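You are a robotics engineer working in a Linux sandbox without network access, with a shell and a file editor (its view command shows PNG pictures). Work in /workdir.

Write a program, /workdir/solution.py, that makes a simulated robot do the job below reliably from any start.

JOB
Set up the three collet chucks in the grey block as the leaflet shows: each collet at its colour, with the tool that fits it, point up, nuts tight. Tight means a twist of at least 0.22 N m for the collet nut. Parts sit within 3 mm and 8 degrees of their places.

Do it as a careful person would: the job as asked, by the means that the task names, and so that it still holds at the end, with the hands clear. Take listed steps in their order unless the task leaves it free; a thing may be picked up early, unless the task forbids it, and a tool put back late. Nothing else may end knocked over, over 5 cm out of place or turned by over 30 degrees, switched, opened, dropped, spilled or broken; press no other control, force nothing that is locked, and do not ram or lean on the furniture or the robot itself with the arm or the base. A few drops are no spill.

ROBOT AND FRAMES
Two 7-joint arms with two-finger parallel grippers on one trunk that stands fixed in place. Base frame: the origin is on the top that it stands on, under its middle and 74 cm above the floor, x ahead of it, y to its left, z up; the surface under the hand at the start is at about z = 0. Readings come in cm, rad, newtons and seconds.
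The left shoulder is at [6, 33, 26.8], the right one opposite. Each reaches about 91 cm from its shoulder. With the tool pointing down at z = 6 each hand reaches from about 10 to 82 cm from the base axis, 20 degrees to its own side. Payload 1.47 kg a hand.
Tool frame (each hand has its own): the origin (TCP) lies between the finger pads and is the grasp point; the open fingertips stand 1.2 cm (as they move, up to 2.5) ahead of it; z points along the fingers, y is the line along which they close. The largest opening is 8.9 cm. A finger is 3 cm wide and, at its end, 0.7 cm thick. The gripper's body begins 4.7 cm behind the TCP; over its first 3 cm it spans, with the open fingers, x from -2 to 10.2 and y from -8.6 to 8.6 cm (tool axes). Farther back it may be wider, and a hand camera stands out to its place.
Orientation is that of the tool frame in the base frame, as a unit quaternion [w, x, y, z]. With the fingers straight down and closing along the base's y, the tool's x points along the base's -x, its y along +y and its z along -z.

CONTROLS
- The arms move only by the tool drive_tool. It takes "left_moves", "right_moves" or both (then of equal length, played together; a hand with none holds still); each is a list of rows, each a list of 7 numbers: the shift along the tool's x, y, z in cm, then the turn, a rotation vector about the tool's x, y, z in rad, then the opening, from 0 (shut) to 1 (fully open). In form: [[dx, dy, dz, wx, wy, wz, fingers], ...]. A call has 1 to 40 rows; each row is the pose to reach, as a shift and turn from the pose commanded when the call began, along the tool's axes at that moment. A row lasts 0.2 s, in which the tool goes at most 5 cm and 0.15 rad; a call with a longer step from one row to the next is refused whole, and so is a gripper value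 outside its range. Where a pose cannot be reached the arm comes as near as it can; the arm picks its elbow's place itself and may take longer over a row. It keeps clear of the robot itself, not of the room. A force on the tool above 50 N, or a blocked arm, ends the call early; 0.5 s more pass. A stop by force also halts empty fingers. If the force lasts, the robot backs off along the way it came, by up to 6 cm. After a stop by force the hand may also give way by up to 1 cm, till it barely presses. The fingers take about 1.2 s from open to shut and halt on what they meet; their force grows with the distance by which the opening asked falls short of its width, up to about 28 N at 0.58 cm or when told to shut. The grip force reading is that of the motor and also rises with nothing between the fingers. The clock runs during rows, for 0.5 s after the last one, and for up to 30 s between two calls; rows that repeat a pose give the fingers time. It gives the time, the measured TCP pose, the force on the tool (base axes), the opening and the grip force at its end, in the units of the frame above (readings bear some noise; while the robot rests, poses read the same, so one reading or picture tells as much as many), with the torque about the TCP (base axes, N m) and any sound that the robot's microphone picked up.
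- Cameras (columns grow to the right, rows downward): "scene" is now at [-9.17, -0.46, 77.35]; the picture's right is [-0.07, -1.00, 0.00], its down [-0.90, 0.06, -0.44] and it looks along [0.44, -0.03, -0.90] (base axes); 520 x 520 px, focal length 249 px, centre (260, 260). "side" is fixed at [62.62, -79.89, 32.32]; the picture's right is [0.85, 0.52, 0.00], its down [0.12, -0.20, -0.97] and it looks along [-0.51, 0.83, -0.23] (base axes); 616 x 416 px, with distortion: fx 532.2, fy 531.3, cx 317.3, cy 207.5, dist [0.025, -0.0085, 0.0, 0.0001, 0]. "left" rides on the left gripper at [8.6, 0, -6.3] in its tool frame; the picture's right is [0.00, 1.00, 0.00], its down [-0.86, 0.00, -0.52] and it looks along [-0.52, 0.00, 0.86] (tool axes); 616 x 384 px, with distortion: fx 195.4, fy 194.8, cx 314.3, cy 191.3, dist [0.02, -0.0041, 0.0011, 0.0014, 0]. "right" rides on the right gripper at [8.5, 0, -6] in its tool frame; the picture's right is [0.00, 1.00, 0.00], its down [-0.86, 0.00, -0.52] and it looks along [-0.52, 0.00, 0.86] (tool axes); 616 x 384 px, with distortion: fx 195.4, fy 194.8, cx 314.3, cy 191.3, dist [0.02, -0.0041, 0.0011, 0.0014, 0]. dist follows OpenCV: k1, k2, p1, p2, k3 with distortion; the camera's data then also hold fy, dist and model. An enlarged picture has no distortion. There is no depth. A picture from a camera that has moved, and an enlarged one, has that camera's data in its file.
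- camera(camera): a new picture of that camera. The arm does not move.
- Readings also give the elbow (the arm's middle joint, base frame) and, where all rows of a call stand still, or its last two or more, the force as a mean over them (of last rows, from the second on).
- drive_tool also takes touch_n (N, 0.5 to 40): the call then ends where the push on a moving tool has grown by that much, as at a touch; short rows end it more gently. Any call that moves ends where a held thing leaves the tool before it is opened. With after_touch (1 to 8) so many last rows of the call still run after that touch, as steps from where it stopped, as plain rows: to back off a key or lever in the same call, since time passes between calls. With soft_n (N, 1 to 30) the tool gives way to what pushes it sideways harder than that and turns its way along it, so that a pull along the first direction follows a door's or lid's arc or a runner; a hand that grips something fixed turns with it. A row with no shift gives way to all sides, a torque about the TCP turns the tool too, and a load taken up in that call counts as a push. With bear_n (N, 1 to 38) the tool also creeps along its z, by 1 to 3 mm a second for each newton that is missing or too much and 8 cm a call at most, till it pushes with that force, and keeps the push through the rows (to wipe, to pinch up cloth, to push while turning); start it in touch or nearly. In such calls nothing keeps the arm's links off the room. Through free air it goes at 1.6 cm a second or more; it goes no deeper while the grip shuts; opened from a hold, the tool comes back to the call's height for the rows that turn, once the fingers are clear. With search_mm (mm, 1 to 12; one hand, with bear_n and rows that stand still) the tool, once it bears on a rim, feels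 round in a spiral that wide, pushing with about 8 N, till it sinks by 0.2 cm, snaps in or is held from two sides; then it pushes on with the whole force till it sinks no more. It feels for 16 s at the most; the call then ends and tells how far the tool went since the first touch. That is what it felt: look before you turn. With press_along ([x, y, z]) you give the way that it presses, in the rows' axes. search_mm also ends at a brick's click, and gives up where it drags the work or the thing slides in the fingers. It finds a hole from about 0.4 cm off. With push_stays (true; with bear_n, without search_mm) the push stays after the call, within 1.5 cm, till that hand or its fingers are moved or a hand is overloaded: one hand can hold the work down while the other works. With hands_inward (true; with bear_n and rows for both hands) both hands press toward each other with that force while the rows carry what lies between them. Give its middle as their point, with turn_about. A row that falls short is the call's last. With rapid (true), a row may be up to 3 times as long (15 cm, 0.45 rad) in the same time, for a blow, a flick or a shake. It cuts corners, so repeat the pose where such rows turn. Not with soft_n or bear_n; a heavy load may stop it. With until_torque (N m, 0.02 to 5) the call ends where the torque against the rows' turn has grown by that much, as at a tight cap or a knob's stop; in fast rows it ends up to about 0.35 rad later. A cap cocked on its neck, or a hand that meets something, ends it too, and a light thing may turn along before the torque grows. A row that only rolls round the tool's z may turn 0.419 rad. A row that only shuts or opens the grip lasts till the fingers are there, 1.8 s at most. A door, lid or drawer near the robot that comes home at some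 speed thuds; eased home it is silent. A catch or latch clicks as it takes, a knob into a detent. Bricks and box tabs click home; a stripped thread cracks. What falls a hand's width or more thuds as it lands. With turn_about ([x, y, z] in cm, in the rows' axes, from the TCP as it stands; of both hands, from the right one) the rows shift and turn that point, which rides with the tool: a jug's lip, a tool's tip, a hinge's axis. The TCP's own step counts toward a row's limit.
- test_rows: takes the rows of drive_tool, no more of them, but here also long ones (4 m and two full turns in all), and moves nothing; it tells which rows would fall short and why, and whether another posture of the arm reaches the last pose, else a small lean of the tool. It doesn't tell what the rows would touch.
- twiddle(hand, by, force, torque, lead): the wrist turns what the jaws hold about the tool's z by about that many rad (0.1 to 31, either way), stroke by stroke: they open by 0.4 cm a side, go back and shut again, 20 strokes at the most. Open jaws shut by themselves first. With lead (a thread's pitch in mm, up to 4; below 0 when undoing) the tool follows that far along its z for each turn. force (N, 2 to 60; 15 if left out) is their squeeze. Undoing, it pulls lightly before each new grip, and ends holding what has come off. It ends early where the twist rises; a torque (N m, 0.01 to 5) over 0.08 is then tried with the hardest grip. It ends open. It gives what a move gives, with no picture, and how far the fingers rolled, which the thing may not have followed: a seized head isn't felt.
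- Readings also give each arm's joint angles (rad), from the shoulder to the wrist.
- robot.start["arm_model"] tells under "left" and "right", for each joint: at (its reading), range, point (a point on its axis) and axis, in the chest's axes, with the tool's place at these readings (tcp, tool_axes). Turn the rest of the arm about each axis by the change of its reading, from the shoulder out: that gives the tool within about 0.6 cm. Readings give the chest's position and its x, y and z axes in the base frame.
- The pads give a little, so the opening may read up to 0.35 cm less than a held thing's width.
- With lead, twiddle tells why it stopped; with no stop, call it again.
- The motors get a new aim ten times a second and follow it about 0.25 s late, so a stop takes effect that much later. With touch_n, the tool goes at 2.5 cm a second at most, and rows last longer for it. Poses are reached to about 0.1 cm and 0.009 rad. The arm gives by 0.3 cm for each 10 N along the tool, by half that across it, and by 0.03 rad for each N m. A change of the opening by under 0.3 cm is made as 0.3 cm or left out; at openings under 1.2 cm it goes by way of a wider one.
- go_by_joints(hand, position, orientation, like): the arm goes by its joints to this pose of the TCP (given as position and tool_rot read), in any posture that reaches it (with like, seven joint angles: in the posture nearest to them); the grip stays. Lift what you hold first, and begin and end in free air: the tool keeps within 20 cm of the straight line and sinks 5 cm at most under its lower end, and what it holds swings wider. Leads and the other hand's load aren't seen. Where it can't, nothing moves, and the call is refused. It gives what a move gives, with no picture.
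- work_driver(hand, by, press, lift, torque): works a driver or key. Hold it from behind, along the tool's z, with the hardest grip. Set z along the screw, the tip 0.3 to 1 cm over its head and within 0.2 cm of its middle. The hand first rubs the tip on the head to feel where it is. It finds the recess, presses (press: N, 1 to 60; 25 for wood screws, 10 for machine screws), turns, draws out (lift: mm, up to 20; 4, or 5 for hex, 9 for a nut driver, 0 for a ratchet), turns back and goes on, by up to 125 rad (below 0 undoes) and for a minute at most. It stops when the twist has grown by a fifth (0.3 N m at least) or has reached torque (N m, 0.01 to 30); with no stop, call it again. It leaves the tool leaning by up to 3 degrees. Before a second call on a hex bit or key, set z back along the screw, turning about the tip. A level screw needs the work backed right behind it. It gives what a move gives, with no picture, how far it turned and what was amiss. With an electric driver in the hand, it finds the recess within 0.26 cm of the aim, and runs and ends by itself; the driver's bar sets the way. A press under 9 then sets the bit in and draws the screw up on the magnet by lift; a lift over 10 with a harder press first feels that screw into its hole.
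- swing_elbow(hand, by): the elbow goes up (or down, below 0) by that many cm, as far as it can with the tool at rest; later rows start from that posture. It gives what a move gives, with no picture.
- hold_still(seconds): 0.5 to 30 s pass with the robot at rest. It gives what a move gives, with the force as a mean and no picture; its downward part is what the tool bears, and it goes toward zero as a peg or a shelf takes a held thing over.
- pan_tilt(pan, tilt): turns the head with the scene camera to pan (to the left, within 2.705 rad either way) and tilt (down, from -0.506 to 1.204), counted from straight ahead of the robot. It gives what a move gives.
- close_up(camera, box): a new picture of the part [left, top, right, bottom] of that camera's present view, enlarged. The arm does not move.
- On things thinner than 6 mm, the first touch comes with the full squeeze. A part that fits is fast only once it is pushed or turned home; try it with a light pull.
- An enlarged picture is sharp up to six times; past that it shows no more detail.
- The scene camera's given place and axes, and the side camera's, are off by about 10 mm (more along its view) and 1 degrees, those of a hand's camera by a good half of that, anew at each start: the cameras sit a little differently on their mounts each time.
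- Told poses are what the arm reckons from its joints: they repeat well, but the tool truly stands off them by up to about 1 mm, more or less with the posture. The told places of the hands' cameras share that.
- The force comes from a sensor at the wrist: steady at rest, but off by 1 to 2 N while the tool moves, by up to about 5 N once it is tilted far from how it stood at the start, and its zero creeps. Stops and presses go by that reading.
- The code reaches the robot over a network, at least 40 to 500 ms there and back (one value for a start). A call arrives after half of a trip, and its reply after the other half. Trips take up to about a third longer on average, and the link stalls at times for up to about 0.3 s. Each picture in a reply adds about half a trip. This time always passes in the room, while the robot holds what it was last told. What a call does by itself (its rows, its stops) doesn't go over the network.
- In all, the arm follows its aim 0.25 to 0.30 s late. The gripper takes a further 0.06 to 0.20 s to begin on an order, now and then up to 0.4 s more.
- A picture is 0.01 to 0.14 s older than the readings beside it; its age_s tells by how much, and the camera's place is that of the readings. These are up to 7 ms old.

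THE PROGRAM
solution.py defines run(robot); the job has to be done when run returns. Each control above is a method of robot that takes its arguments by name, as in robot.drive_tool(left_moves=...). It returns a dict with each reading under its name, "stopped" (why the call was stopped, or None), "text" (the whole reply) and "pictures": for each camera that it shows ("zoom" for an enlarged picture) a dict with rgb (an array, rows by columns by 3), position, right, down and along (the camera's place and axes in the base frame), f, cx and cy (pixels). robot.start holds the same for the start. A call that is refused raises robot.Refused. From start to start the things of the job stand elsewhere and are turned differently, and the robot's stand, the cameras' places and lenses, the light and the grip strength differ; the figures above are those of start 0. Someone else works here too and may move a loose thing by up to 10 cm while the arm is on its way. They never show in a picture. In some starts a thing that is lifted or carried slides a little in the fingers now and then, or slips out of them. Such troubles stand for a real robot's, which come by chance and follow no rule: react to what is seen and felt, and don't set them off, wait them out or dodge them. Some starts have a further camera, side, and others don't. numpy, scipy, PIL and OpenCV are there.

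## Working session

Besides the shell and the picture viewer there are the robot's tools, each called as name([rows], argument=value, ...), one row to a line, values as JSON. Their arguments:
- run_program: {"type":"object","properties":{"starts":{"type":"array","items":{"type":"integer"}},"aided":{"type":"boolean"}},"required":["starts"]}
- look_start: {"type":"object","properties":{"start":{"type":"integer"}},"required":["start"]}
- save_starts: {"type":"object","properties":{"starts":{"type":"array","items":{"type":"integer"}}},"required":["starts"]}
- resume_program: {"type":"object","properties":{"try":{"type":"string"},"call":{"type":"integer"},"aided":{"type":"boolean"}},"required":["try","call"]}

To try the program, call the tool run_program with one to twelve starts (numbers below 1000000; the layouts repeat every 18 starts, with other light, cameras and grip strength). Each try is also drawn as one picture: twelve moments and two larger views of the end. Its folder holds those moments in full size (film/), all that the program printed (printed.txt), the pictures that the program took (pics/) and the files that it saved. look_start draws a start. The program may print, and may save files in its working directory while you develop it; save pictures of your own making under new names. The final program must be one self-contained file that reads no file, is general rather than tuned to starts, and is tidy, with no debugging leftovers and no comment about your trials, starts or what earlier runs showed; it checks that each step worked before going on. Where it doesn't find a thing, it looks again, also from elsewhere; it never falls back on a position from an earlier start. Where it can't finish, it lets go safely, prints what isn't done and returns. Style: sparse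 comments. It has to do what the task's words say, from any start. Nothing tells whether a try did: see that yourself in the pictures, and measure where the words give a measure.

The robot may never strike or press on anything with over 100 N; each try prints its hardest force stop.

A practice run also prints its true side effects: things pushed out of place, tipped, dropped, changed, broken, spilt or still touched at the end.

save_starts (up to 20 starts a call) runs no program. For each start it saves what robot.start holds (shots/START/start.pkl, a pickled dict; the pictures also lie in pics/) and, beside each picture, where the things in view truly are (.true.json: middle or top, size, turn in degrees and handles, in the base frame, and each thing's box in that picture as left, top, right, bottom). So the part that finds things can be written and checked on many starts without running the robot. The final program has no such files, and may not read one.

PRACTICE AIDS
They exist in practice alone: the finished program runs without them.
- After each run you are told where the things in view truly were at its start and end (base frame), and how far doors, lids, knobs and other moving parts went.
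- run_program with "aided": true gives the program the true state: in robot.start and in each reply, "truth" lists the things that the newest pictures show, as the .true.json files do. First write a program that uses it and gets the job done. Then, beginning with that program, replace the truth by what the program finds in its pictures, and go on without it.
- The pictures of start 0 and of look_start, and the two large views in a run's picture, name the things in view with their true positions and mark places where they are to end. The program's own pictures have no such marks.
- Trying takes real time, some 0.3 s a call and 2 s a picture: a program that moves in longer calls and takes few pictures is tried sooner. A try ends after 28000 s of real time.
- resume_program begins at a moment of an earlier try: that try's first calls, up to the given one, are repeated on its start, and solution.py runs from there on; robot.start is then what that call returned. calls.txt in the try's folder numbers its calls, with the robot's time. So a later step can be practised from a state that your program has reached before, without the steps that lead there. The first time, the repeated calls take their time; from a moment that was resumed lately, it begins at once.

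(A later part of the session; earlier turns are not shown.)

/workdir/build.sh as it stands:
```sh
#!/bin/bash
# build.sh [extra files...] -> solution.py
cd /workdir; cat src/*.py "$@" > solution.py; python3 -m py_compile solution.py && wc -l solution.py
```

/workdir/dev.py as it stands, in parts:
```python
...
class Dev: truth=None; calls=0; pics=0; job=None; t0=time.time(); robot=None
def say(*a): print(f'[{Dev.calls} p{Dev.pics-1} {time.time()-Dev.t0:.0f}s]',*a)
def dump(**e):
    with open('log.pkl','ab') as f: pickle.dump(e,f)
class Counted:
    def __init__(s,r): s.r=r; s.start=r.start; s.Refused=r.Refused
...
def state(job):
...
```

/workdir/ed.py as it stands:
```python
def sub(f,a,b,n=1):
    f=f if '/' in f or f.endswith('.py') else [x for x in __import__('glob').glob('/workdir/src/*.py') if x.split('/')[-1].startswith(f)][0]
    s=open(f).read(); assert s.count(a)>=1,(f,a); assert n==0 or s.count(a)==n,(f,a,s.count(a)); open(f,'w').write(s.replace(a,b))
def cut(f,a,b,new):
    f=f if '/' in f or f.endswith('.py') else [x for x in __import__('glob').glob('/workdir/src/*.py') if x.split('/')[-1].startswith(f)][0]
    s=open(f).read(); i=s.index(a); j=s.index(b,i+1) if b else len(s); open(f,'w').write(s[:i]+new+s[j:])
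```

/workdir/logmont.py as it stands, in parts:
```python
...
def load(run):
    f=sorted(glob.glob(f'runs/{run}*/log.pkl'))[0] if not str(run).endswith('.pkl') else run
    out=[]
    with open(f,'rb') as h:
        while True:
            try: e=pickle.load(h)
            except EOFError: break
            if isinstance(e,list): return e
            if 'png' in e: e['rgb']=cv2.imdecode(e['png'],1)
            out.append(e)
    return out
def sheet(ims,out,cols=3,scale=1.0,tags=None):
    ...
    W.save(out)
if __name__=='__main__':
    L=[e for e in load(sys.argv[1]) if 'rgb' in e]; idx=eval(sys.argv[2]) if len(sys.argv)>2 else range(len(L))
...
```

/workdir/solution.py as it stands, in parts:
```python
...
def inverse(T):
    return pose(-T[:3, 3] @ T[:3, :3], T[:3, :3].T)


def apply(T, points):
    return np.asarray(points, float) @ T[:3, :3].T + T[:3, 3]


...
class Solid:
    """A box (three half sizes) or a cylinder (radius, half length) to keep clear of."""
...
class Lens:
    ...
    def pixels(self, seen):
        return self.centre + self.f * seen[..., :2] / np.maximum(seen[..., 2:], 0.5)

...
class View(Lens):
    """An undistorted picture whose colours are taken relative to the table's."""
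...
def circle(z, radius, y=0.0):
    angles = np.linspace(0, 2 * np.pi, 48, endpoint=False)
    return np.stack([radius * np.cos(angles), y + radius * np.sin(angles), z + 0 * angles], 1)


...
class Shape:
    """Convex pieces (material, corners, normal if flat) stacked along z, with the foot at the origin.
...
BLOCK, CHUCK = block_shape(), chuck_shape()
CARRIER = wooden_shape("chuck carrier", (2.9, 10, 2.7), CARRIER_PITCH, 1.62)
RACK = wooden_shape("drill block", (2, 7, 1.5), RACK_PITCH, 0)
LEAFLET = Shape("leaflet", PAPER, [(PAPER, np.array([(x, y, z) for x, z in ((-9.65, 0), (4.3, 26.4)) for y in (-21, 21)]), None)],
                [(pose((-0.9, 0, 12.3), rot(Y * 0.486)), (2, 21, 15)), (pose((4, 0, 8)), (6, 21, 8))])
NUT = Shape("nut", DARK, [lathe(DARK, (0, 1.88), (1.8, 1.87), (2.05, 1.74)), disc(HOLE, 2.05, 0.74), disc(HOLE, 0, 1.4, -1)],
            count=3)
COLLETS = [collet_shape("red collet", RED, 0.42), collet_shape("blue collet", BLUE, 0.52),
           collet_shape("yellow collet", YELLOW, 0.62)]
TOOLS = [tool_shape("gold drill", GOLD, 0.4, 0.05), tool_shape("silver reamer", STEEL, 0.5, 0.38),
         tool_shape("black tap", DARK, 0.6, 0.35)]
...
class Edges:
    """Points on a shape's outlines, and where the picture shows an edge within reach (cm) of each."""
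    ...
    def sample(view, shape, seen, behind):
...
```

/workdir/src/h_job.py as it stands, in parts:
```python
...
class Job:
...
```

run_program(starts=[0], aided=true)

```text
start 0: the program ran to its end; ended at 73 s after 49 calls; force stops 0; side effects: none; picture: runs/023_start0/film.png
truly, at the start (base frame, cm): collet chuck middle [14.3, 20.5, 4.8], turned -136.0 degrees; red collet middle [25.8, -27.0, 1.7], turned 135.0 degrees; gold drill middle [45.8, -33.1, 4.9], turned -95.0 degrees; collet chuck middle [22.0, 19.7, 4.8], turned 158.0 degrees; blue collet middle [19.3, -36.3, 1.7], turned 56.0 degrees; silver reamer middle [45.4, -37.9, 4.9], turned -95.0 degrees; collet chuck middle [20.7, 10.9, 2.2], turned 33.0 degrees; yellow collet middle [7.5, -14.3, 1.7], turned 96.0 degrees; black tap middle [46.2, -28.4, 4.9], turned -95.0 degrees; collet nut middle [17.9, -19.4, 1.0], turned 176.0 degrees; collet nut middle [37.6, -26.4, 1.0], turned 49.0 degrees; collet nut middle [28.3, -34.3, 1.0], turned -47.0 degrees; collet chuck leaflet middle [53.6, 1.2, 13.3], turned -106.0 degrees; chuck carrier block middle [30.5, 24.0, 2.7], turned -90.0 degrees; drill block middle [45.8, -33.1, 1.5], turned -95.0 degrees
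truly, at the end (base frame, cm): collet chuck middle [14.3, 20.5, 4.8], turned -136.0 degrees; red collet middle [25.8, -27.0, 1.7], turned 135.0 degrees; gold drill middle [45.8, -33.1, 4.9], turned -95.0 degrees; collet chuck middle [22.0, 19.7, 4.8], turned 158.0 degrees; blue collet middle [19.3, -36.3, 1.7], turned 56.0 degrees; silver reamer middle [45.4, -37.9, 4.9], turned -95.0 degrees; collet chuck middle [20.7, 10.9, 2.2], turned 33.0 degrees; yellow collet middle [7.5, -14.3, 1.7], turned 96.0 degrees; black tap middle [46.2, -28.4, 4.9], turned -95.0 degrees; collet nut middle [17.9, -19.4, 1.0], turned 176.0 degrees; collet nut middle [37.6, -26.4, 1.0], turned 49.0 degrees; collet nut middle [28.3, -34.3, 1.0], turned -47.0 degrees
[4 p-1 4s] go look right [ 34.7 -11.9  34. ] yaw -0 pitch 15 cost 0.2
[14 p3 11s] mount [ 9.59 -0.07 -7.32] 0.97
[15 p4 17s] observe eye [ 27. -12.  43.] missing []
[15 p4 17s] ===== fill red 0
[16 p4 20s] go pick right FAILED
[19 p4 24s] go pick left FAILED
red: the chuck is out of reach
[20 p4 24s] go pick left FAILED
[23 p4 26s] go pick right FAILED
red: the chuck is out of reach
[24 p4 27s] go pick right FAILED
[27 p4 28s] go pick left FAILED
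red: the chuck is out of reach
[28 p4 29s] go pick left FAILED
[31 p4 31s] go pick right FAILED
red: the chuck is out of reach
[32 p4 31s] go pick right FAILED
[35 p4 33s] go pick left FAILED
red: the chuck is out of reach
[36 p4 33s] go pick left FAILED
[39 p4 35s] go pick right FAILED
red: the chuck is out of reach
[40 p4 36s] go pick right FAILED
[43 p4 38s] go pick left FAILED
red: the chuck is out of reach
[44 p4 38s] go pick left FAILED
[47 p4 40s] go pick right FAILED
red: the chuck is out of reach
Stopped: the chuck could not be set in at red.
Not done: chuck at red, red collet at red, gold drill at red, nut at red, chuck at blue, blue collet at blue, silver reamer at blue, nut at blue, chuck at yellow, yellow collet at yellow, black tap at yellow, nut at yellow, tightening at red, tightening at blue, tightening at yellow.
[49 p4 41s] end
```

```bash
cd /workdir; cat > only_survey.py <<'E'

class Done(Exception): pass
def _stop(job,socket):
    dump(checkpoint=Dev.calls,state=state(job),readings={k:v for k,v in job.hand.shared.items() if k not in('pictures','text')}); raise Done
Job.fill=_stop
_run2=run
def run(robot):
    try: _run2(robot)
    except Done: pass
E
./build.sh dev.py only_survey.py
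```

```text
1829 solution.py
```

run_program(starts=[0,1,2,3,4,5,6,7,8], aided=true)

```text
start 0: the program ran to its end; ended at 21 s after 15 calls; force stops 0; side effects: none; picture: runs/024_start0/film.png
truly, at the start (base frame, cm): collet chuck middle [14.3, 20.5, 4.8], turned -136.0 degrees; red collet middle [25.8, -27.0, 1.7], turned 135.0 degrees; gold drill middle [45.8, -33.1, 4.9], turned -95.0 degrees; collet chuck middle [22.0, 19.7, 4.8], turned 158.0 degrees; blue collet middle [19.3, -36.3, 1.7], turned 56.0 degrees; silver reamer middle [45.4, -37.9, 4.9], turned -95.0 degrees; collet chuck middle [20.7, 10.9, 2.2], turned 33.0 degrees; yellow collet middle [7.5, -14.3, 1.7], turned 96.0 degrees; black tap middle [46.2, -28.4, 4.9], turned -95.0 degrees; collet nut middle [17.9, -19.4, 1.0], turned 176.0 degrees; collet nut middle [37.6, -26.4, 1.0], turned 49.0 degrees; collet nut middle [28.3, -34.3, 1.0], turned -47.0 degrees; collet chuck leaflet middle [53.6, 1.2, 13.3], turned -106.0 degrees; chuck carrier block middle [30.5, 24.0, 2.7], turned -90.0 degrees; drill block middle [45.8, -33.1, 1.5], turned -95.0 degrees
truly, at the end (base frame, cm): collet chuck middle [14.3, 20.5, 4.8], turned -136.0 degrees; red collet middle [25.8, -27.0, 1.7], turned 135.0 degrees; gold drill middle [45.8, -33.1, 4.9], turned -95.0 degrees; collet chuck middle [22.0, 19.7, 4.8], turned 158.0 degrees; blue collet middle [19.3, -36.3, 1.7], turned 56.0 degrees; silver reamer middle [45.4, -37.9, 4.9], turned -95.0 degrees; collet chuck middle [20.7, 10.9, 2.2], turned 33.0 degrees; yellow collet middle [7.5, -14.3, 1.7], turned 96.0 degrees; black tap middle [46.2, -28.4, 4.9], turned -95.0 degrees; collet nut middle [17.9, -19.4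, 1.0], turned 176.0 degrees; collet nut middle [37.6, -26.4, 1.0], turned 49.0 degrees; collet nut middle [28.3, -34.3, 1.0], turned -47.0 degrees; collet chuck leaflet middle [53.6, 1.2, 13.3], turned -106.0 degrees; drill block middle [45.8, -33.1, 1.5], turned -95.0 degrees
[4 p-1 4s] go look right [ 34.7 -11.9  34. ] yaw -0 pitch 15 cost 0.2
[14 p3 12s] mount [ 9.59 -0.07 -7.32] 0.97
[15 p4 31s] observe eye [ 27. -12.  43.] missing []

start 1: the program ran to its end; ended at 88 s after 47 calls; force stops 0; side effects: none; picture: runs/024_start1/film.png
truly, at the start (base frame, cm): collet chuck middle [19.3, 34.7, 4.8], turned -175.0 degrees; red collet middle [6.0, -10.2, 1.7], turned 57.0 degrees; gold drill middle [47.7, -18.7, 4.9], turned -107.0 degrees; collet chuck middle [43.6, 24.6, 4.8], turned 170.0 degrees; blue collet middle [6.9, -22.0, 1.7], turned -61.0 degrees; silver reamer middle [46.3, -23.3, 4.9], turned -107.0 degrees; collet chuck middle [36.9, 25.8, 4.8], turned 82.0 degrees; yellow collet middle [14.8, -7.9, 1.7], turned 5.0 degrees; black tap middle [49.1, -14.1, 4.9], turned -107.0 degrees; collet nut middle [40.9, -5.6, 1.0], turned 135.0 degrees; collet nut middle [26.7, -21.3, 1.0], turned -102.0 degrees; collet nut middle [38.9, -19.3, 1.0], turned 171.0 degrees; chuck carrier block middle [30.5, 34.0, 2.7], turned -90.0 degrees; collet chuck leaflet middle [61.0, 17.9, 13.3], turned -96.0 degrees; drill block middle [47.7, -18.7, 1.5], turned -107.0 degrees
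truly, at the end (base frame, cm): collet chuck middle [19.3, 34.7, 4.8], turned -175.0 degrees; red collet middle [6.0, -10.2, 1.7], turned 57.0 degrees; gold drill middle [47.7, -18.7, 4.9], turned -107.0 degrees; collet chuck middle [43.6, 24.6, 4.8], turned 170.0 degrees; blue collet middle [6.9, -22.0, 1.7], turned -61.0 degrees; silver reamer middle [46.3, -23.3, 4.9], turned -107.0 degrees; collet chuck middle [36.9, 25.8, 4.8], turned 82.0 degrees; yellow collet middle [14.8, -7.9, 1.7], turned 5.0 degrees; black tap middle [49.1, -14.1, 4.9], turned -107.0 degrees; collet nut middle [40.9, -5.6, 1.0], turned 135.0 degrees; collet nut middle [26.7, -21.3, 1.0], turned -102.0 degrees; collet nut middle [38.9, -19.3, 1.0], turned 171.0 degrees
[4 p-1 4s] go look right [ 34.6 -11.9  33.7] yaw -0 pitch 15 cost 0.2
[14 p3 13s] mount [ 8.59  0.12 -5.71] 0.96
[15 p4 31s] observe eye [ 28. -12.  41.] missing ['leaflet', 'chuck carrier', 'chuck', 'red collet', 'blue collet']
[16 p4 35s] TEST right hand would fall short: row 17 (row 17: the arm would meet the robot's body; short by 3.4 cm and 3.281 rad; another posture of the arm reaches the last pose)
[17 p4 36s] TEST right hand would fall short: row 13, 14, 15, 16, 17, 18, 19, 20 (row 13: the arm would meet the robot's body; short by 1.3 cm and 2.531 rad; another posture of the arm reaches the last pose)
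[22 p4 41s] go look left [32.  29.4 33.6] yaw -90 pitch 15 cost 0.2
[32 p8 51s] mount [ 8.5   0.34 -6.25] 0.94
[33 p9 55s] observe eye [32. 36. 42.] missing ['red collet', 'blue collet']
[37 p9 62s] go look right [ 38.2 -48.5  34.3] yaw 150 pitch 15 cost 0.2
[38 p10 67s] observe eye [ 44. -52.  42.] missing ['red collet', 'blue collet']
[41 p10 72s] TEST left hand would fall short: row 12, 13, 14, 15, 16, 17, 18, 19, 20 (row 12: the arm would meet the robot's body; short by 3.4 cm and 2.059 rad; another posture of the arm reaches the last pose)
[42 p10 73s] TEST left hand would fall short: row 11, 12, 13, 14, 15, 16, 17, 18, 19, 20 (row 11: joint 7 at its end (1 is at the shoulder); short by 3.6 cm and 2.025 rad; another posture of the arm reaches the last pose)
[46 p10 77s] go look left [12.9 -9.3 30.3] yaw 60 pitch 30 cost 1.5
[47 p11 79s] observe eye [ 11. -13.  40.] missing []

start 2: the program ran to its end; ended at 146 s after 62 calls; force stops 0; side effects: none; picture: runs/024_start2/film.png
truly, at the start (base frame, cm): collet chuck middle [39.8, 11.4, 4.8], turned 152.0 degrees; red collet middle [16.6, -33.8, 1.7], turned -151.0 degrees; gold drill middle [40.3, -37.9, 4.9], turned -92.0 degrees; collet chuck middle [18.9, 9.2, 5.4], turned -72.0 degrees; blue collet middle [15.9, -46.7, 1.7], turned 11.0 degrees; silver reamer middle [40.1, -42.7, 4.9], turned -92.0 degrees; collet chuck middle [40.4, 0.4, 4.8], turned -152.0 degrees; yellow collet middle [17.8, -25.7, 1.7], turned -82.0 degrees; black tap middle [40.4, -33.1, 4.9], turned -92.0 degrees; collet nut middle [46.9, -32.0, 1.0], turned 82.0 degrees; collet nut middle [23.0, -40.0, 1.0], turned -89.0 degrees; collet nut middle [47.9, -58.5, 1.0], turned 149.0 degrees; chuck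 carrier block middle [18.9, 9.2, 2.7], turned -72.0 degrees; drill block middle [40.3, -37.9, 1.5], turned -92.0 degrees; collet chuck leaflet middle [64.8, -21.8, 13.3], turned -91.0 degrees
truly, at the end (base frame, cm): collet chuck middle [39.8, 11.4, 4.8], turned 152.0 degrees; red collet middle [16.6, -33.8, 1.7], turned -151.0 degrees; gold drill middle [40.3, -37.9, 4.9], turned -92.0 degrees; collet chuck middle [18.9, 9.2, 5.4], turned -72.0 degrees; blue collet middle [15.9, -46.7, 1.7], turned 11.0 degrees; silver reamer middle [40.1, -42.7, 4.9], turned -92.0 degrees; collet chuck middle [40.4, 0.4, 4.8], turned -152.0 degrees; yellow collet middle [17.8, -25.7, 1.7], turned -82.0 degrees; black tap middle [40.4, -33.1, 4.9], turned -92.0 degrees; collet nut middle [46.9, -32.0, 1.0], turned 82.0 degrees; collet nut middle [23.0, -40.0, 1.0], turned -89.0 degrees; collet nut middle [47.9, -58.5, 1.0], turned 149.0 degrees
[4 p-1 6s] go look right [ 34.6 -12.   33.7] yaw -0 pitch 15 cost 0.2
[14 p3 16s] mount [ 8.47 -0.2  -5.6 ] 0.97
[15 p4 30s] observe eye [ 28. -12.  41.] missing ['leaflet', 'nut']
[19 p4 38s] go look left [35.3 41.8 33.6] yaw 60 pitch 15 cost 0.2
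[29 p8 47s] mount [ 7.94 -0.1  -5.45] 0.91
[30 p9 52s] observe eye [32. 36. 41.] missing ['leaflet', 'nut']
[34 p9 59s] go look right [ 42.1 -48.8  34.4] yaw 150 pitch 15 cost 0.2
[35 p10 66s] observe eye [ 48. -52.  42.] missing ['leaflet']
[40 p10 74s] go look left [ 12.5 -13.1  31.3] yaw 60 pitch 30 cost 1.5
[41 p11 77s] observe eye [ 11. -17.  40.] missing ['leaflet', 'red collet']
[43 p11 80s] go look left [10.3 16.1 34.7] yaw -0 pitch 15 cost 0.2
[44 p12 82s] observe eye [ 4. 16. 42.] missing ['leaflet', 'red collet']
[49 p12 90s] go look right [ 23.1 -43.1  30.9] yaw 30 pitch 30 cost 0.5
[50 p13 92s] observe eye [ 19. -45.  40.] missing ['leaflet']
[52 p13 95s] go look right [54.1 -0.8 34.4] yaw 150 pitch 15 cost 0.2
[53 p14 98s] observe eye [60. -4. 42.] missing ['leaflet']
[55 p14 101s] go look right [23.3 22.9 39.9] yaw 150 pitch 0 cost 2.8
[56 p15 106s] observe eye [31. 19. 45.] missing ['leaflet']
[61 p15 112s] go look right [ -4.6 -19.3  30.9] yaw -120 pitch 30 cost 0.5
[62 p16 116s] observe eye [ -2. -15.  40.] missing ['leaflet']

start 3: the program ran to its end; ended at 97 s after 44 calls; force stops 0; side effects: none; picture: runs/024_start3/film.png
truly, at the start (base frame, cm): collet chuck middle [13.0, -1.0, 4.8], turned -78.0 degrees; red collet middle [10.4, -43.0, 1.7], turned -157.0 degrees; gold drill middle [41.1, -53.5, 4.9], turned -84.0 degrees; collet chuck middle [43.3, -5.3, 4.8], turned 174.0 degrees; blue collet middle [2.4, -60.3, 1.7], turned 170.0 degrees; silver reamer middle [41.6, -58.3, 4.9], turned -84.0 degrees; collet chuck middle [39.1, -22.6, 4.8], turned 92.0 degrees; yellow collet middle [17.1, -41.1, 1.7], turned -111.0 degrees; black tap middle [40.6, -48.7, 4.9], turned -84.0 degrees; collet nut middle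 [29.7, -37.3, 1.0], turned -92.0 degrees; collet nut middle [33.3, -57.9, 1.0], turned 2.0 degrees; collet nut middle [38.7, -66.2, 1.0], turned -124.0 degrees; chuck carrier block middle [25.5, -1.0, 2.7], turned -90.0 degrees; collet chuck leaflet middle [57.4, -37.8, 13.3], turned -86.0 degrees
truly, at the end (base frame, cm): collet chuck middle [13.0, -1.0, 4.8], turned -78.0 degrees; red collet middle [10.4, -43.0, 1.7], turned -157.0 degrees; gold drill middle [41.1, -53.5, 4.9], turned -84.0 degrees; collet chuck middle [43.3, -5.3, 4.8], turned 174.0 degrees; blue collet middle [2.4, -60.3, 1.7], turned 170.0 degrees; silver reamer middle [41.6, -58.3, 4.9], turned -84.0 degrees; collet chuck middle [39.1, -22.6, 4.8], turned 92.0 degrees; yellow collet middle [17.1, -41.1, 1.7], turned -111.0 degrees; black tap middle [40.6, -48.7, 4.9], turned -84.0 degrees; collet nut middle [29.7, -37.3, 1.0], turned -92.0 degrees; collet nut middle [33.3, -57.9, 1.0], turned 2.0 degrees; collet nut middle [38.7, -66.2, 1.0], turned -124.0 degrees; chuck carrier block middle [25.5, -1.0, 2.7], turned -90.0 degrees
[5 p-1 9s] go look right [24.8 -6.3 33.8] yaw 120 pitch 15 cost 0.2
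[15 p3 19s] mount [ 9.34 -0.03 -7.21] 0.96
[16 p4 34s] observe eye [ 28. -12.  43.] missing ['leaflet', 'drill block', 'nut', 'blue collet', 'gold drill', 'silver reamer', 'black tap']
[18 p4 39s] go look right [ 44.  -36.8  32.6] yaw 90 pitch 15 cost 0.2
[19 p5 46s] observe eye [ 44. -44.  42.] missing ['nut', 'blue collet']
[23 p5 53s] go look left [27.5 34.  33.7] yaw 60 pitch 15 cost 0.2
[33 p9 61s] mount [ 7.87 -0.21 -6.31] 0.90
[34 p10 67s] observe eye [25. 29. 42.] missing ['nut', 'blue collet']
[38 p10 74s] go look right [  7.6 -46.2  32.6] yaw -60 pitch 15 cost 0.2
[39 p11 75s] observe eye [  4. -40.  42.] missing ['nut']
[43 p11 79s] go look right [10.2  4.4 32.6] yaw -30 pitch 15 cost 0.2
[44 p12 85s] observe eye [ 4.  8. 42.] missing []

start 4: the program ran to its end; ended at 41 s after 19 calls; force stops 0; side effects: none; picture: runs/024_start4/film.png
truly, at the start (base frame, cm): collet chuck middle [47.1, 5.4, 4.8], turned 158.0 degrees; red collet middle [13.0, -49.7, 1.7], turned -122.0 degrees; gold drill middle [44.3, -54.2, 4.9], turned -103.0 degrees; collet chuck middle [28.6, 5.1, 2.2], turned -72.0 degrees; blue collet middle [35.0, -56.5, 1.7], turned 89.0 degrees; silver reamer middle [43.2, -58.9, 4.9], turned -103.0 degrees; collet chuck middle [26.4, -4.9, 2.2], turned 56.0 degrees; yellow collet middle [34.8, -41.6, 1.7], turned 64.0 degrees; black tap middle [45.3, -49.5, 4.9], turned -103.0 degrees; collet nut middle [17.5, -39.9, 1.0], turned -19.0 degrees; collet nut middle [31.9, -50.6, 1.0], turned -83.0 degrees; collet nut middle [40.4, -66.3, 1.0], turned -118.0 degrees; chuck carrier block middle [17.9, 7.5, 2.7], turned -68.0 degrees; collet chuck leaflet middle [57.6, -23.9, 13.3], turned -92.0 degrees
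truly, at the end (base frame, cm): collet chuck middle [47.1, 5.4, 4.8], turned 158.0 degrees; red collet middle [13.0, -49.7, 1.7], turned -122.0 degrees; gold drill middle [44.3, -54.2, 4.9], turned -103.0 degrees; collet chuck middle [28.6, 5.1, 2.2], turned -72.0 degrees; blue collet middle [35.0, -56.5, 1.7], turned 89.0 degrees; silver reamer middle [43.2, -58.9, 4.9], turned -103.0 degrees; collet chuck middle [26.4, -4.9, 2.2], turned 56.0 degrees; yellow collet middle [34.8, -41.6, 1.7], turned 64.0 degrees; black tap middle [45.3, -49.5, 4.9], turned -103.0 degrees; collet nut middle [17.5, -39.9, 1.0], turned -19.0 degrees; collet nut middle [31.9, -50.6, 1.0], turned -83.0 degrees; collet nut middle [40.4, -66.3, 1.0], turned -118.0 degrees; drill block middle [44.3, -54.2, 1.5], turned -103.0 degrees; collet chuck leaflet middle [57.6, -23.9, 13.3], turned -92.0 degrees
[5 p-1 9s] go look right [28.1 -5.4 33.8] yaw 90 pitch 15 cost 0.2
[15 p3 19s] mount [ 8.85 -0.83 -5.82] 0.95
[16 p4 27s] observe eye [ 29. -13.  42.] missing ['drill block', 'nut', 'red collet', 'blue collet', 'yellow collet', 'gold drill', 'silver reamer', 'black tap']
[18 p4 32s] go look right [ 29.7 -43.8  34.1] yaw 30 pitch 15 cost 0.2
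[19 p5 39s] observe eye [ 24. -48.  42.] missing []

start 5: the program ran to its end; ended at 78 s after 44 calls; force stops 0; side effects: none; picture: runs/024_start5/film.png
truly, at the start (base frame, cm): collet chuck middle [45.9, 39.1, 4.8], turned 90.0 degrees; red collet middle [12.5, -11.8, 1.7], turned 147.0 degrees; gold drill middle [43.5, -8.2, 4.9], turned -67.0 degrees; collet chuck middle [22.5, 28.6, 5.4], turned -119.0 degrees; blue collet middle [5.3, -15.5, 1.7], turned -155.0 degrees; silver reamer middle [45.4, -12.6, 4.9], turned -67.0 degrees; collet chuck middle [45.6, 17.8, 4.8], turned -77.0 degrees; yellow collet middle [27.9, -18.2, 1.7], turned 37.0 degrees; black tap middle [41.6, -3.8, 4.9], turned -67.0 degrees; collet nut middle [33.1, -11.7, 1.0], turned -6.0 degrees; collet nut middle [33.7, -23.4, 1.0], turned -108.0 degrees; collet nut middle [19.2, -30.1, 1.0], turned -32.0 degrees; collet chuck leaflet middle [59.7, 9.9, 13.3], turned -90.0 degrees; drill block middle [43.5, -8.2, 1.5], turned -67.0 degrees; chuck carrier block middle [22.5, 28.6, 2.7], turned -119.0 degrees
truly, at the end (base frame, cm): collet chuck middle [45.9, 39.1, 4.8], turned 90.0 degrees; red collet middle [12.5, -11.8, 1.7], turned 147.0 degrees; gold drill middle [43.5, -8.2, 4.9], turned -67.0 degrees; collet chuck middle [22.5, 28.6, 5.4], turned -119.0 degrees; blue collet middle [5.3, -15.5, 1.7], turned -155.0 degrees; silver reamer middle [45.4, -12.6, 4.9], turned -67.0 degrees; collet chuck middle [45.6, 17.8, 4.8], turned -77.0 degrees; yellow collet middle [27.9, -18.2, 1.7], turned 37.0 degrees; black tap middle [41.6, -3.8, 4.9], turned -67.0 degrees; collet nut middle [33.1, -11.7, 1.0], turned -6.0 degrees; collet nut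 middle [33.7, -23.4, 1.0], turned -108.0 degrees; collet nut middle [19.2, -30.1, 1.0], turned -32.0 degrees; drill block middle [43.5, -8.2, 1.5], turned -67.0 degrees
[4 p-1 4s] go look right [ 34.6 -12.   33.8] yaw -0 pitch 15 cost 0.2
[14 p3 12s] mount [ 8.14  0.44 -5.41] 0.97
[15 p4 29s] observe eye [ 28. -12.  41.] missing ['leaflet', 'chuck carrier', 'chuck', 'blue collet', 'yellow collet']
[20 p4 38s] go look left [36.  29.3 33.6] yaw -90 pitch 15 cost 0.2
[30 p8 45s] mount [ 7.82  0.35 -5.36] 0.91
[31 p9 51s] observe eye [36. 36. 41.] missing ['blue collet', 'yellow collet']
[35 p9 58s] go look right [ 38.6 -48.4  34.7] yaw 150 pitch 15 cost 0.2
[36 p10 63s] observe eye [ 44. -52.  42.] missing ['blue collet', 'yellow collet']
[39 p10 67s] TEST left hand would fall short: row 12, 13, 14, 15, 16, 17, 18, 19, 20 (row 12: joint 7 at its end (1 is at the shoulder); short by 3.8 cm and 2.147 rad; another posture of the arm reaches the last pose)
[43 p10 70s] go look left [ 12.8 -13.4  31.4] yaw 60 pitch 30 cost 1.5
[44 p11 72s] observe eye [ 11. -17.  40.] missing []

start 6: the program ran to its end; ended at 101 s after 50 calls; force stops 0; side effects: none; picture: runs/024_start6/film.png
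truly, at the start (base frame, cm): collet chuck middle [14.9, 21.7, 2.1], turned -119.0 degrees; red collet middle [17.6, -40.6, 1.7], turned 27.0 degrees; gold drill middle [36.7, -33.1, 4.9], turned -72.0 degrees; collet chuck middle [28.4, 6.3, 4.8], turned 23.0 degrees; blue collet middle [17.5, -50.2, 1.7], turned -7.0 degrees; silver reamer middle [38.2, -37.7, 4.9], turned -72.0 degrees; collet chuck middle [32.0, -7.5, 4.8], turned -98.0 degrees; yellow collet middle [4.2, -19.7, 1.7], turned 110.0 degrees; black tap middle [35.2, -28.5, 4.9], turned -72.0 degrees; collet nut middle [28.0, -32.7, 1.0], turned 98.0 degrees; collet nut middle [22.9, -40.7, 1.0], turned -6.0 degrees; collet nut middle [26.7, -52.7, 1.0], turned 160.0 degrees; drill block middle [36.7, -33.1, 1.5], turned -72.0 degrees; collet chuck leaflet middle [55.5, -12.3, 13.3], turned -97.0 degrees; chuck carrier block middle [15.4, 7.4, 2.7], turned -81.0 degrees
truly, at the end (base frame, cm): collet chuck middle [14.9, 21.7, 2.1], turned -119.0 degrees; red collet middle [17.6, -40.6, 1.7], turned 27.0 degrees; gold drill middle [36.7, -33.1, 4.9], turned -72.0 degrees; collet chuck middle [28.4, 6.3, 4.8], turned 23.0 degrees; blue collet middle [17.5, -50.2, 1.7], turned -7.0 degrees; silver reamer middle [38.2, -37.7, 4.9], turned -72.0 degrees; collet chuck middle [32.0, -7.5, 4.8], turned -98.0 degrees; yellow collet middle [4.2, -19.7, 1.7], turned 110.0 degrees; black tap middle [35.2, -28.5, 4.9], turned -72.0 degrees; collet nut middle [28.0, -32.7, 1.0], turned 98.0 degrees; collet nut middle [22.9, -40.7, 1.0], turned -6.0 degrees; collet nut middle [26.7, -52.7, 1.0], turned 160.0 degrees; drill block middle [36.7, -33.1, 1.5], turned -72.0 degrees
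[4 p-1 5s] go look right [ 34.7 -12.1  33.7] yaw -0 pitch 15 cost 0.2
[14 p3 12s] mount [ 8.52  0.34 -6.44] 0.96
[15 p4 33s] observe eye [ 28. -12.  42.] missing ['leaflet', 'nut', 'blue collet', 'yellow collet']
[19 p4 41s] go look left [39.4 41.7 33.6] yaw 60 pitch 15 cost 0.2
[29 p8 48s] mount [ 8.89 -0.41 -6.26] 0.93
[30 p9 56s] observe eye [36. 35. 42.] missing ['leaflet', 'nut', 'blue collet', 'yellow collet']
[34 p9 62s] go look right [ 38.5 -48.4  33.6] yaw 150 pitch 15 cost 0.2
[35 p10 70s] observe eye [ 44. -52.  42.] missing ['yellow collet']
[40 p10 79s] go look left [ 12.4 -12.6  30.1] yaw 60 pitch 30 cost 1.5
[41 p11 80s] observe eye [ 10. -17.  40.] missing ['nut', 'yellow collet']
[43 p11 83s] go look left [11.  16.4 33.7] yaw -0 pitch 15 cost 0.2
[44 p12 88s] observe eye [ 4. 16. 42.] missing ['nut']
[49 p12 96s] go look right [ 23.  -39.7  30.1] yaw 30 pitch 30 cost 0.5
[50 p13 98s] observe eye [ 19. -42.  40.] missing []

start 7: the program ran to its end; ended at 82 s after 42 calls; force stops 0; side effects: none; picture: runs/024_start7/film.png
truly, at the start (base frame, cm): collet chuck middle [37.6, 27.7, 4.8], turned 177.0 degrees; red collet middle [7.1, -24.9, 1.7], turned -93.0 degrees; gold drill middle [39.4, -39.2, 4.9], turned -101.0 degrees; collet chuck middle [32.1, 6.2, 4.8], turned -87.0 degrees; blue collet middle [18.5, -41.9, 1.7], turned 134.0 degrees; silver reamer middle [38.5, -43.9, 4.9], turned -101.0 degrees; collet chuck middle [18.7, 8.4, 2.2], turned -98.0 degrees; yellow collet middle [18.2, -33.4, 1.7], turned -15.0 degrees; black tap middle [40.4, -34.5, 4.9], turned -101.0 degrees; collet nut middle [33.0, -24.3, 1.0], turned 175.0 degrees; collet nut middle [26.4, -31.7, 1.0], turned 99.0 degrees; collet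 nut middle [33.0, -54.7, 1.0], turned 42.0 degrees; collet chuck leaflet middle [58.0, -7.7, 13.3], turned -92.0 degrees; chuck carrier block middle [25.5, 19.0, 2.7], turned -90.0 degrees; drill block middle [39.4, -39.2, 1.5], turned -101.0 degrees
truly, at the end (base frame, cm): collet chuck middle [37.6, 27.7, 4.8], turned 177.0 degrees; red collet middle [7.1, -24.9, 1.7], turned -93.0 degrees; gold drill middle [39.4, -39.2, 4.9], turned -101.0 degrees; collet chuck middle [32.1, 6.2, 4.8], turned -87.0 degrees; blue collet middle [18.5, -41.9, 1.7], turned 134.0 degrees; silver reamer middle [38.5, -43.9, 4.9], turned -101.0 degrees; collet chuck middle [18.7, 8.4, 2.2], turned -98.0 degrees; yellow collet middle [18.2, -33.4, 1.7], turned -15.0 degrees; black tap middle [40.4, -34.5, 4.9], turned -101.0 degrees; collet nut middle [33.0, -24.3, 1.0], turned 175.0 degrees; collet nut middle [26.4, -31.7, 1.0], turned 99.0 degrees; collet nut middle [33.0, -54.7, 1.0], turned 42.0 degrees; drill block middle [39.4, -39.2, 1.5], turned -101.0 degrees; collet chuck leaflet middle [58.0, -7.7, 13.3], turned -92.0 degrees
[5 p-1 6s] go look right [ 34.6 -12.1  33.7] yaw -0 pitch 15 cost 0.2
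[15 p3 14s] mount [ 8.43 -0.43 -6.5 ] 0.95
[16 p4 33s] observe eye [ 28. -13.  42.] missing ['leaflet', 'chuck', 'nut', 'red collet']
[20 p4 41s] go look left [32.1 42.6 33.6] yaw 90 pitch 15 cost 0.2
[30 p8 48s] mount [ 9.31 -0.36 -6.17] 0.89
[31 p9 57s] observe eye [32. 35. 42.] missing ['leaflet', 'nut', 'red collet']
[35 p9 63s] go look right [ 42.2 -45.1  33.5] yaw 150 pitch 15 cost 0.2
[36 p10 73s] observe eye [ 48. -48.  42.] missing ['red collet']
[41 p10 82s] go look left [ 24.7 -22.8  26.1] yaw -150 pitch -15 cost 3.2
[42 p11 86s] observe eye [ 34. -17.  30.] missing []

start 8: the program ran to its end; ended at 82 s after 44 calls; force stops 0; side effects: none; picture: runs/024_start8/film.png
truly, at the start (base frame, cm): collet chuck middle [37.3, 25.8, 4.8], turned 168.0 degrees; red collet middle [35.2, -32.2, 1.7], turned -137.0 degrees; gold drill middle [44.5, -28.1, 4.9], turned -102.0 degrees; collet chuck middle [35.4, 17.1, 4.8], turned -130.0 degrees; blue collet middle [18.1, -45.6, 1.7], turned -76.0 degrees; silver reamer middle [43.5, -32.8, 4.9], turned -102.0 degrees; collet chuck middle [24.9, 5.1, 5.4], turned -95.0 degrees; yellow collet middle [17.4, -28.6, 1.7], turned 61.0 degrees; black tap middle [45.5, -23.4, 4.9], turned -102.0 degrees; collet nut middle [34.5, -21.3, 1.0], turned 95.0 degrees; collet nut middle [28.5, -39.0, 1.0], turned 122.0 degrees; collet nut middle [37.5, -53.5, 1.0], turned -64.0 degrees; collet chuck leaflet middle [60.2, -19.0, 13.3], turned -91.0 degrees; drill block middle [44.5, -28.1, 1.5], turned -102.0 degrees; chuck carrier block middle [25.5, 11.9, 2.7], turned -95.0 degrees
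truly, at the end (base frame, cm): collet chuck middle [37.3, 25.8, 4.8], turned 168.0 degrees; red collet middle [35.2, -32.2, 1.7], turned -137.0 degrees; gold drill middle [44.5, -28.1, 4.9], turned -102.0 degrees; collet chuck middle [35.4, 17.1, 4.8], turned -130.0 degrees; blue collet middle [18.1, -45.6, 1.7], turned -76.0 degrees; silver reamer middle [43.5, -32.8, 4.9], turned -102.0 degrees; collet chuck middle [24.9, 5.1, 5.4], turned -95.0 degrees; yellow collet middle [17.4, -28.6, 1.7], turned 61.0 degrees; black tap middle [45.5, -23.4, 4.9], turned -102.0 degrees; collet nut middle [34.5, -21.3, 1.0], turned 95.0 degrees; collet nut middle [28.5, -39.0, 1.0], turned 122.0 degrees; collet nut middle [37.5, -53.5, 1.0], turned -64.0 degrees; chuck carrier block middle [25.5, 11.9, 2.7], turned -95.0 degrees
[4 p-1 4s] go look right [ 34.6 -11.9  33.8] yaw -0 pitch 15 cost 0.2
[14 p3 11s] mount [ 8.39 -0.26 -5.92] 0.93
[15 p4 30s] observe eye [ 28. -12.  42.] missing ['leaflet', 'chuck carrier', 'chuck']
[20 p4 40s] go look left [35.3 41.8 33.6] yaw 60 pitch 15 cost 0.2
[30 p8 47s] mount [ 8.83 -0.57 -5.63] 0.90
[31 p9 57s] observe eye [32. 35. 41.] missing ['leaflet', 'chuck carrier', 'chuck']
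[35 p9 63s] go look right [ 38.2 -48.9  34.1] yaw 150 pitch 15 cost 0.2
[36 p10 66s] observe eye [ 44. -52.  42.] missing ['chuck carrier', 'chuck']
[40 p10 72s] go look left [12.4 -8.3 30.7] yaw 60 pitch 30 cost 1.5
[41 p11 74s] observe eye [ 10. -13.  40.] missing ['chuck carrier', 'chuck']
[43 p11 77s] go look left [11.1 16.6 34.3] yaw -0 pitch 15 cost 0.2
[44 p12 84s] observe eye [ 4. 16. 42.] missing []
```

```bash
cd /workdir; python3 - <<'E'
from ed import *
sub('dev.py',"def say(*a): print(f'[{Dev.calls} p{Dev.pics-1} {time.time()-Dev.t0:.0f}s]',*a)","def say(*a):\n    with open('say.txt','a') as f: _print(f'[{Dev.calls} p{Dev.pics-1} {time.time()-Dev.t0:.0f}s]',*a,file=f)\n_print=print\ndef print(*a): say('!!',*a); _print(*a)")
E
cat > lg.py <<'E'
# offline access to dev logs:  python3 lg.py RUN "[pictures]" cols scale
import glob,sys,time,pickle,io,re
_src=''.join(open(f).read() for f in sorted(glob.glob('/workdir/src/*.py')))
exec(compile(_src,'/workdir/solution.py','exec'))
from logmont import sheet
np.set_printoptions(precision=2,suppress=True,linewidth=170)
SHAPES={s.name:s for s in [BLOCK,LEAFLET,CARRIER,RACK,CHUCK,NUT]+COLLETS+TOOLS}
BY={'collet chuck':CHUCK,'collet nut':NUT,'chuck carrier block':CARRIER,'drill block':RACK,'collet chuck leaflet':LEAFLET,**{s.name:s for s in COLLETS+TOOLS}}
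def rundir(run): return sorted(glob.glob(f'/workdir/runs/{run}*' if '_' not in run else f'/workdir/runs/{run.replace("_","_start")}'))[0]
def entries(run):
    out=[]
    with open(rundir(run)+'/log.pkl','rb') as h:
        while True:
            try: out.append(pickle.load(h))
            except EOFError: return out
def pictures(run):
    P={}
    for e in entries(run):
        if 'png' in e: P[e['n']]=e; e['drawn']=[]
        elif 'drawn' in e: P[e['drawn']]['drawn']+=e['things']
    return P
class Cam:
    def __init__(s,e): s.tint=e['tint']; s.mount=inverse(e['tool'])@e['T']; s.calibrated=True
def mkview(e):
    v=View(dict(rgb=cv2.imdecode(e['png'],1),f=e['f'],cx=e['centre'][0]+.5,cy=e['centre'][1]+.5),Cam(e),e['tool'],e['width'],[Solid(*s) for s in e['robot']]); v.e=e; v.n=e['n']
    return v
def draw(view,things,z=1,gamma=1,blocked=False):
    im=cv2.resize((255*(view.rgb/255)**gamma).astype('u1'),None,fx=z,fy=z,interpolation=cv2.INTER_CUBIC)
    if blocked and z==1: im[view.blocked]=im[view.blocked]*(1,.8,.8)
    for s,T in things:
        s=SHAPES[s] if isinstance(s,str) else Shape(*s,bulk=[None]) if isinstance(s,tuple) else s; seen=inverse(view.T)@T
        if apply(seen,s.middle)[2]<3: continue
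        pts,n,a,b=Edges.sample(view,s,seen,None)
        for u in view.pixels(apply(seen,pts[a!=b]))[::2]:
            if abs(u).max()<5000: cv2.circle(im,tuple(np.round(((u+.5)*z-.5)*16).astype(int).tolist()),8,(0,255,0),-1,cv2.LINE_AA,4)
    return im
class Stub:
    def __init__(s,n): s.name=n
def unstate(data,H=None):
    H=H or {n:Stub(n) for n in('left','right')}
    class U(pickle.Unpickler):
        def persistent_load(s,p): return H[p[1]] if p[0]=='hand' else SHAPES[p[1]] if p[0]=='shape' else globals()[p[1]]
        def find_class(s,m,n): return globals()[n] if n in globals() and m in('solution','__main__','program') else super().find_class(m,n)
    return U(io.BytesIO(data)).load()
def show(items,cols=3,z=1,gamma=1,blocked=False):
    ims=[];tags=[];cache={}
    for run,n in items:
        P=cache.setdefault(run,None) or pictures(run); cache[run]=P
        if n in P: e=P[n]; ims.append(draw(mkview(e),e['drawn'],z,gamma,blocked)); tags.append(f"{run} p{n} {e['tag']}")
    sheet(ims,'/workdir/v/a.png',cols,1,tags)
if __name__=='__main__':
    a=sys.argv[1:]; items=[]
    while a and ':' in a[0]: r,ns=a.pop(0).split(':'); items+=[(r,n) for n in np.ravel(eval(ns)).tolist()]
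    show(items,**eval('dict('+','.join(a)+')'))
E
python3 lg.py 024_2:4,11,14 024_6:11 024_8:4,9 024_5:4 024_7:4,11 blocked=True
```

```text
(no output)
```

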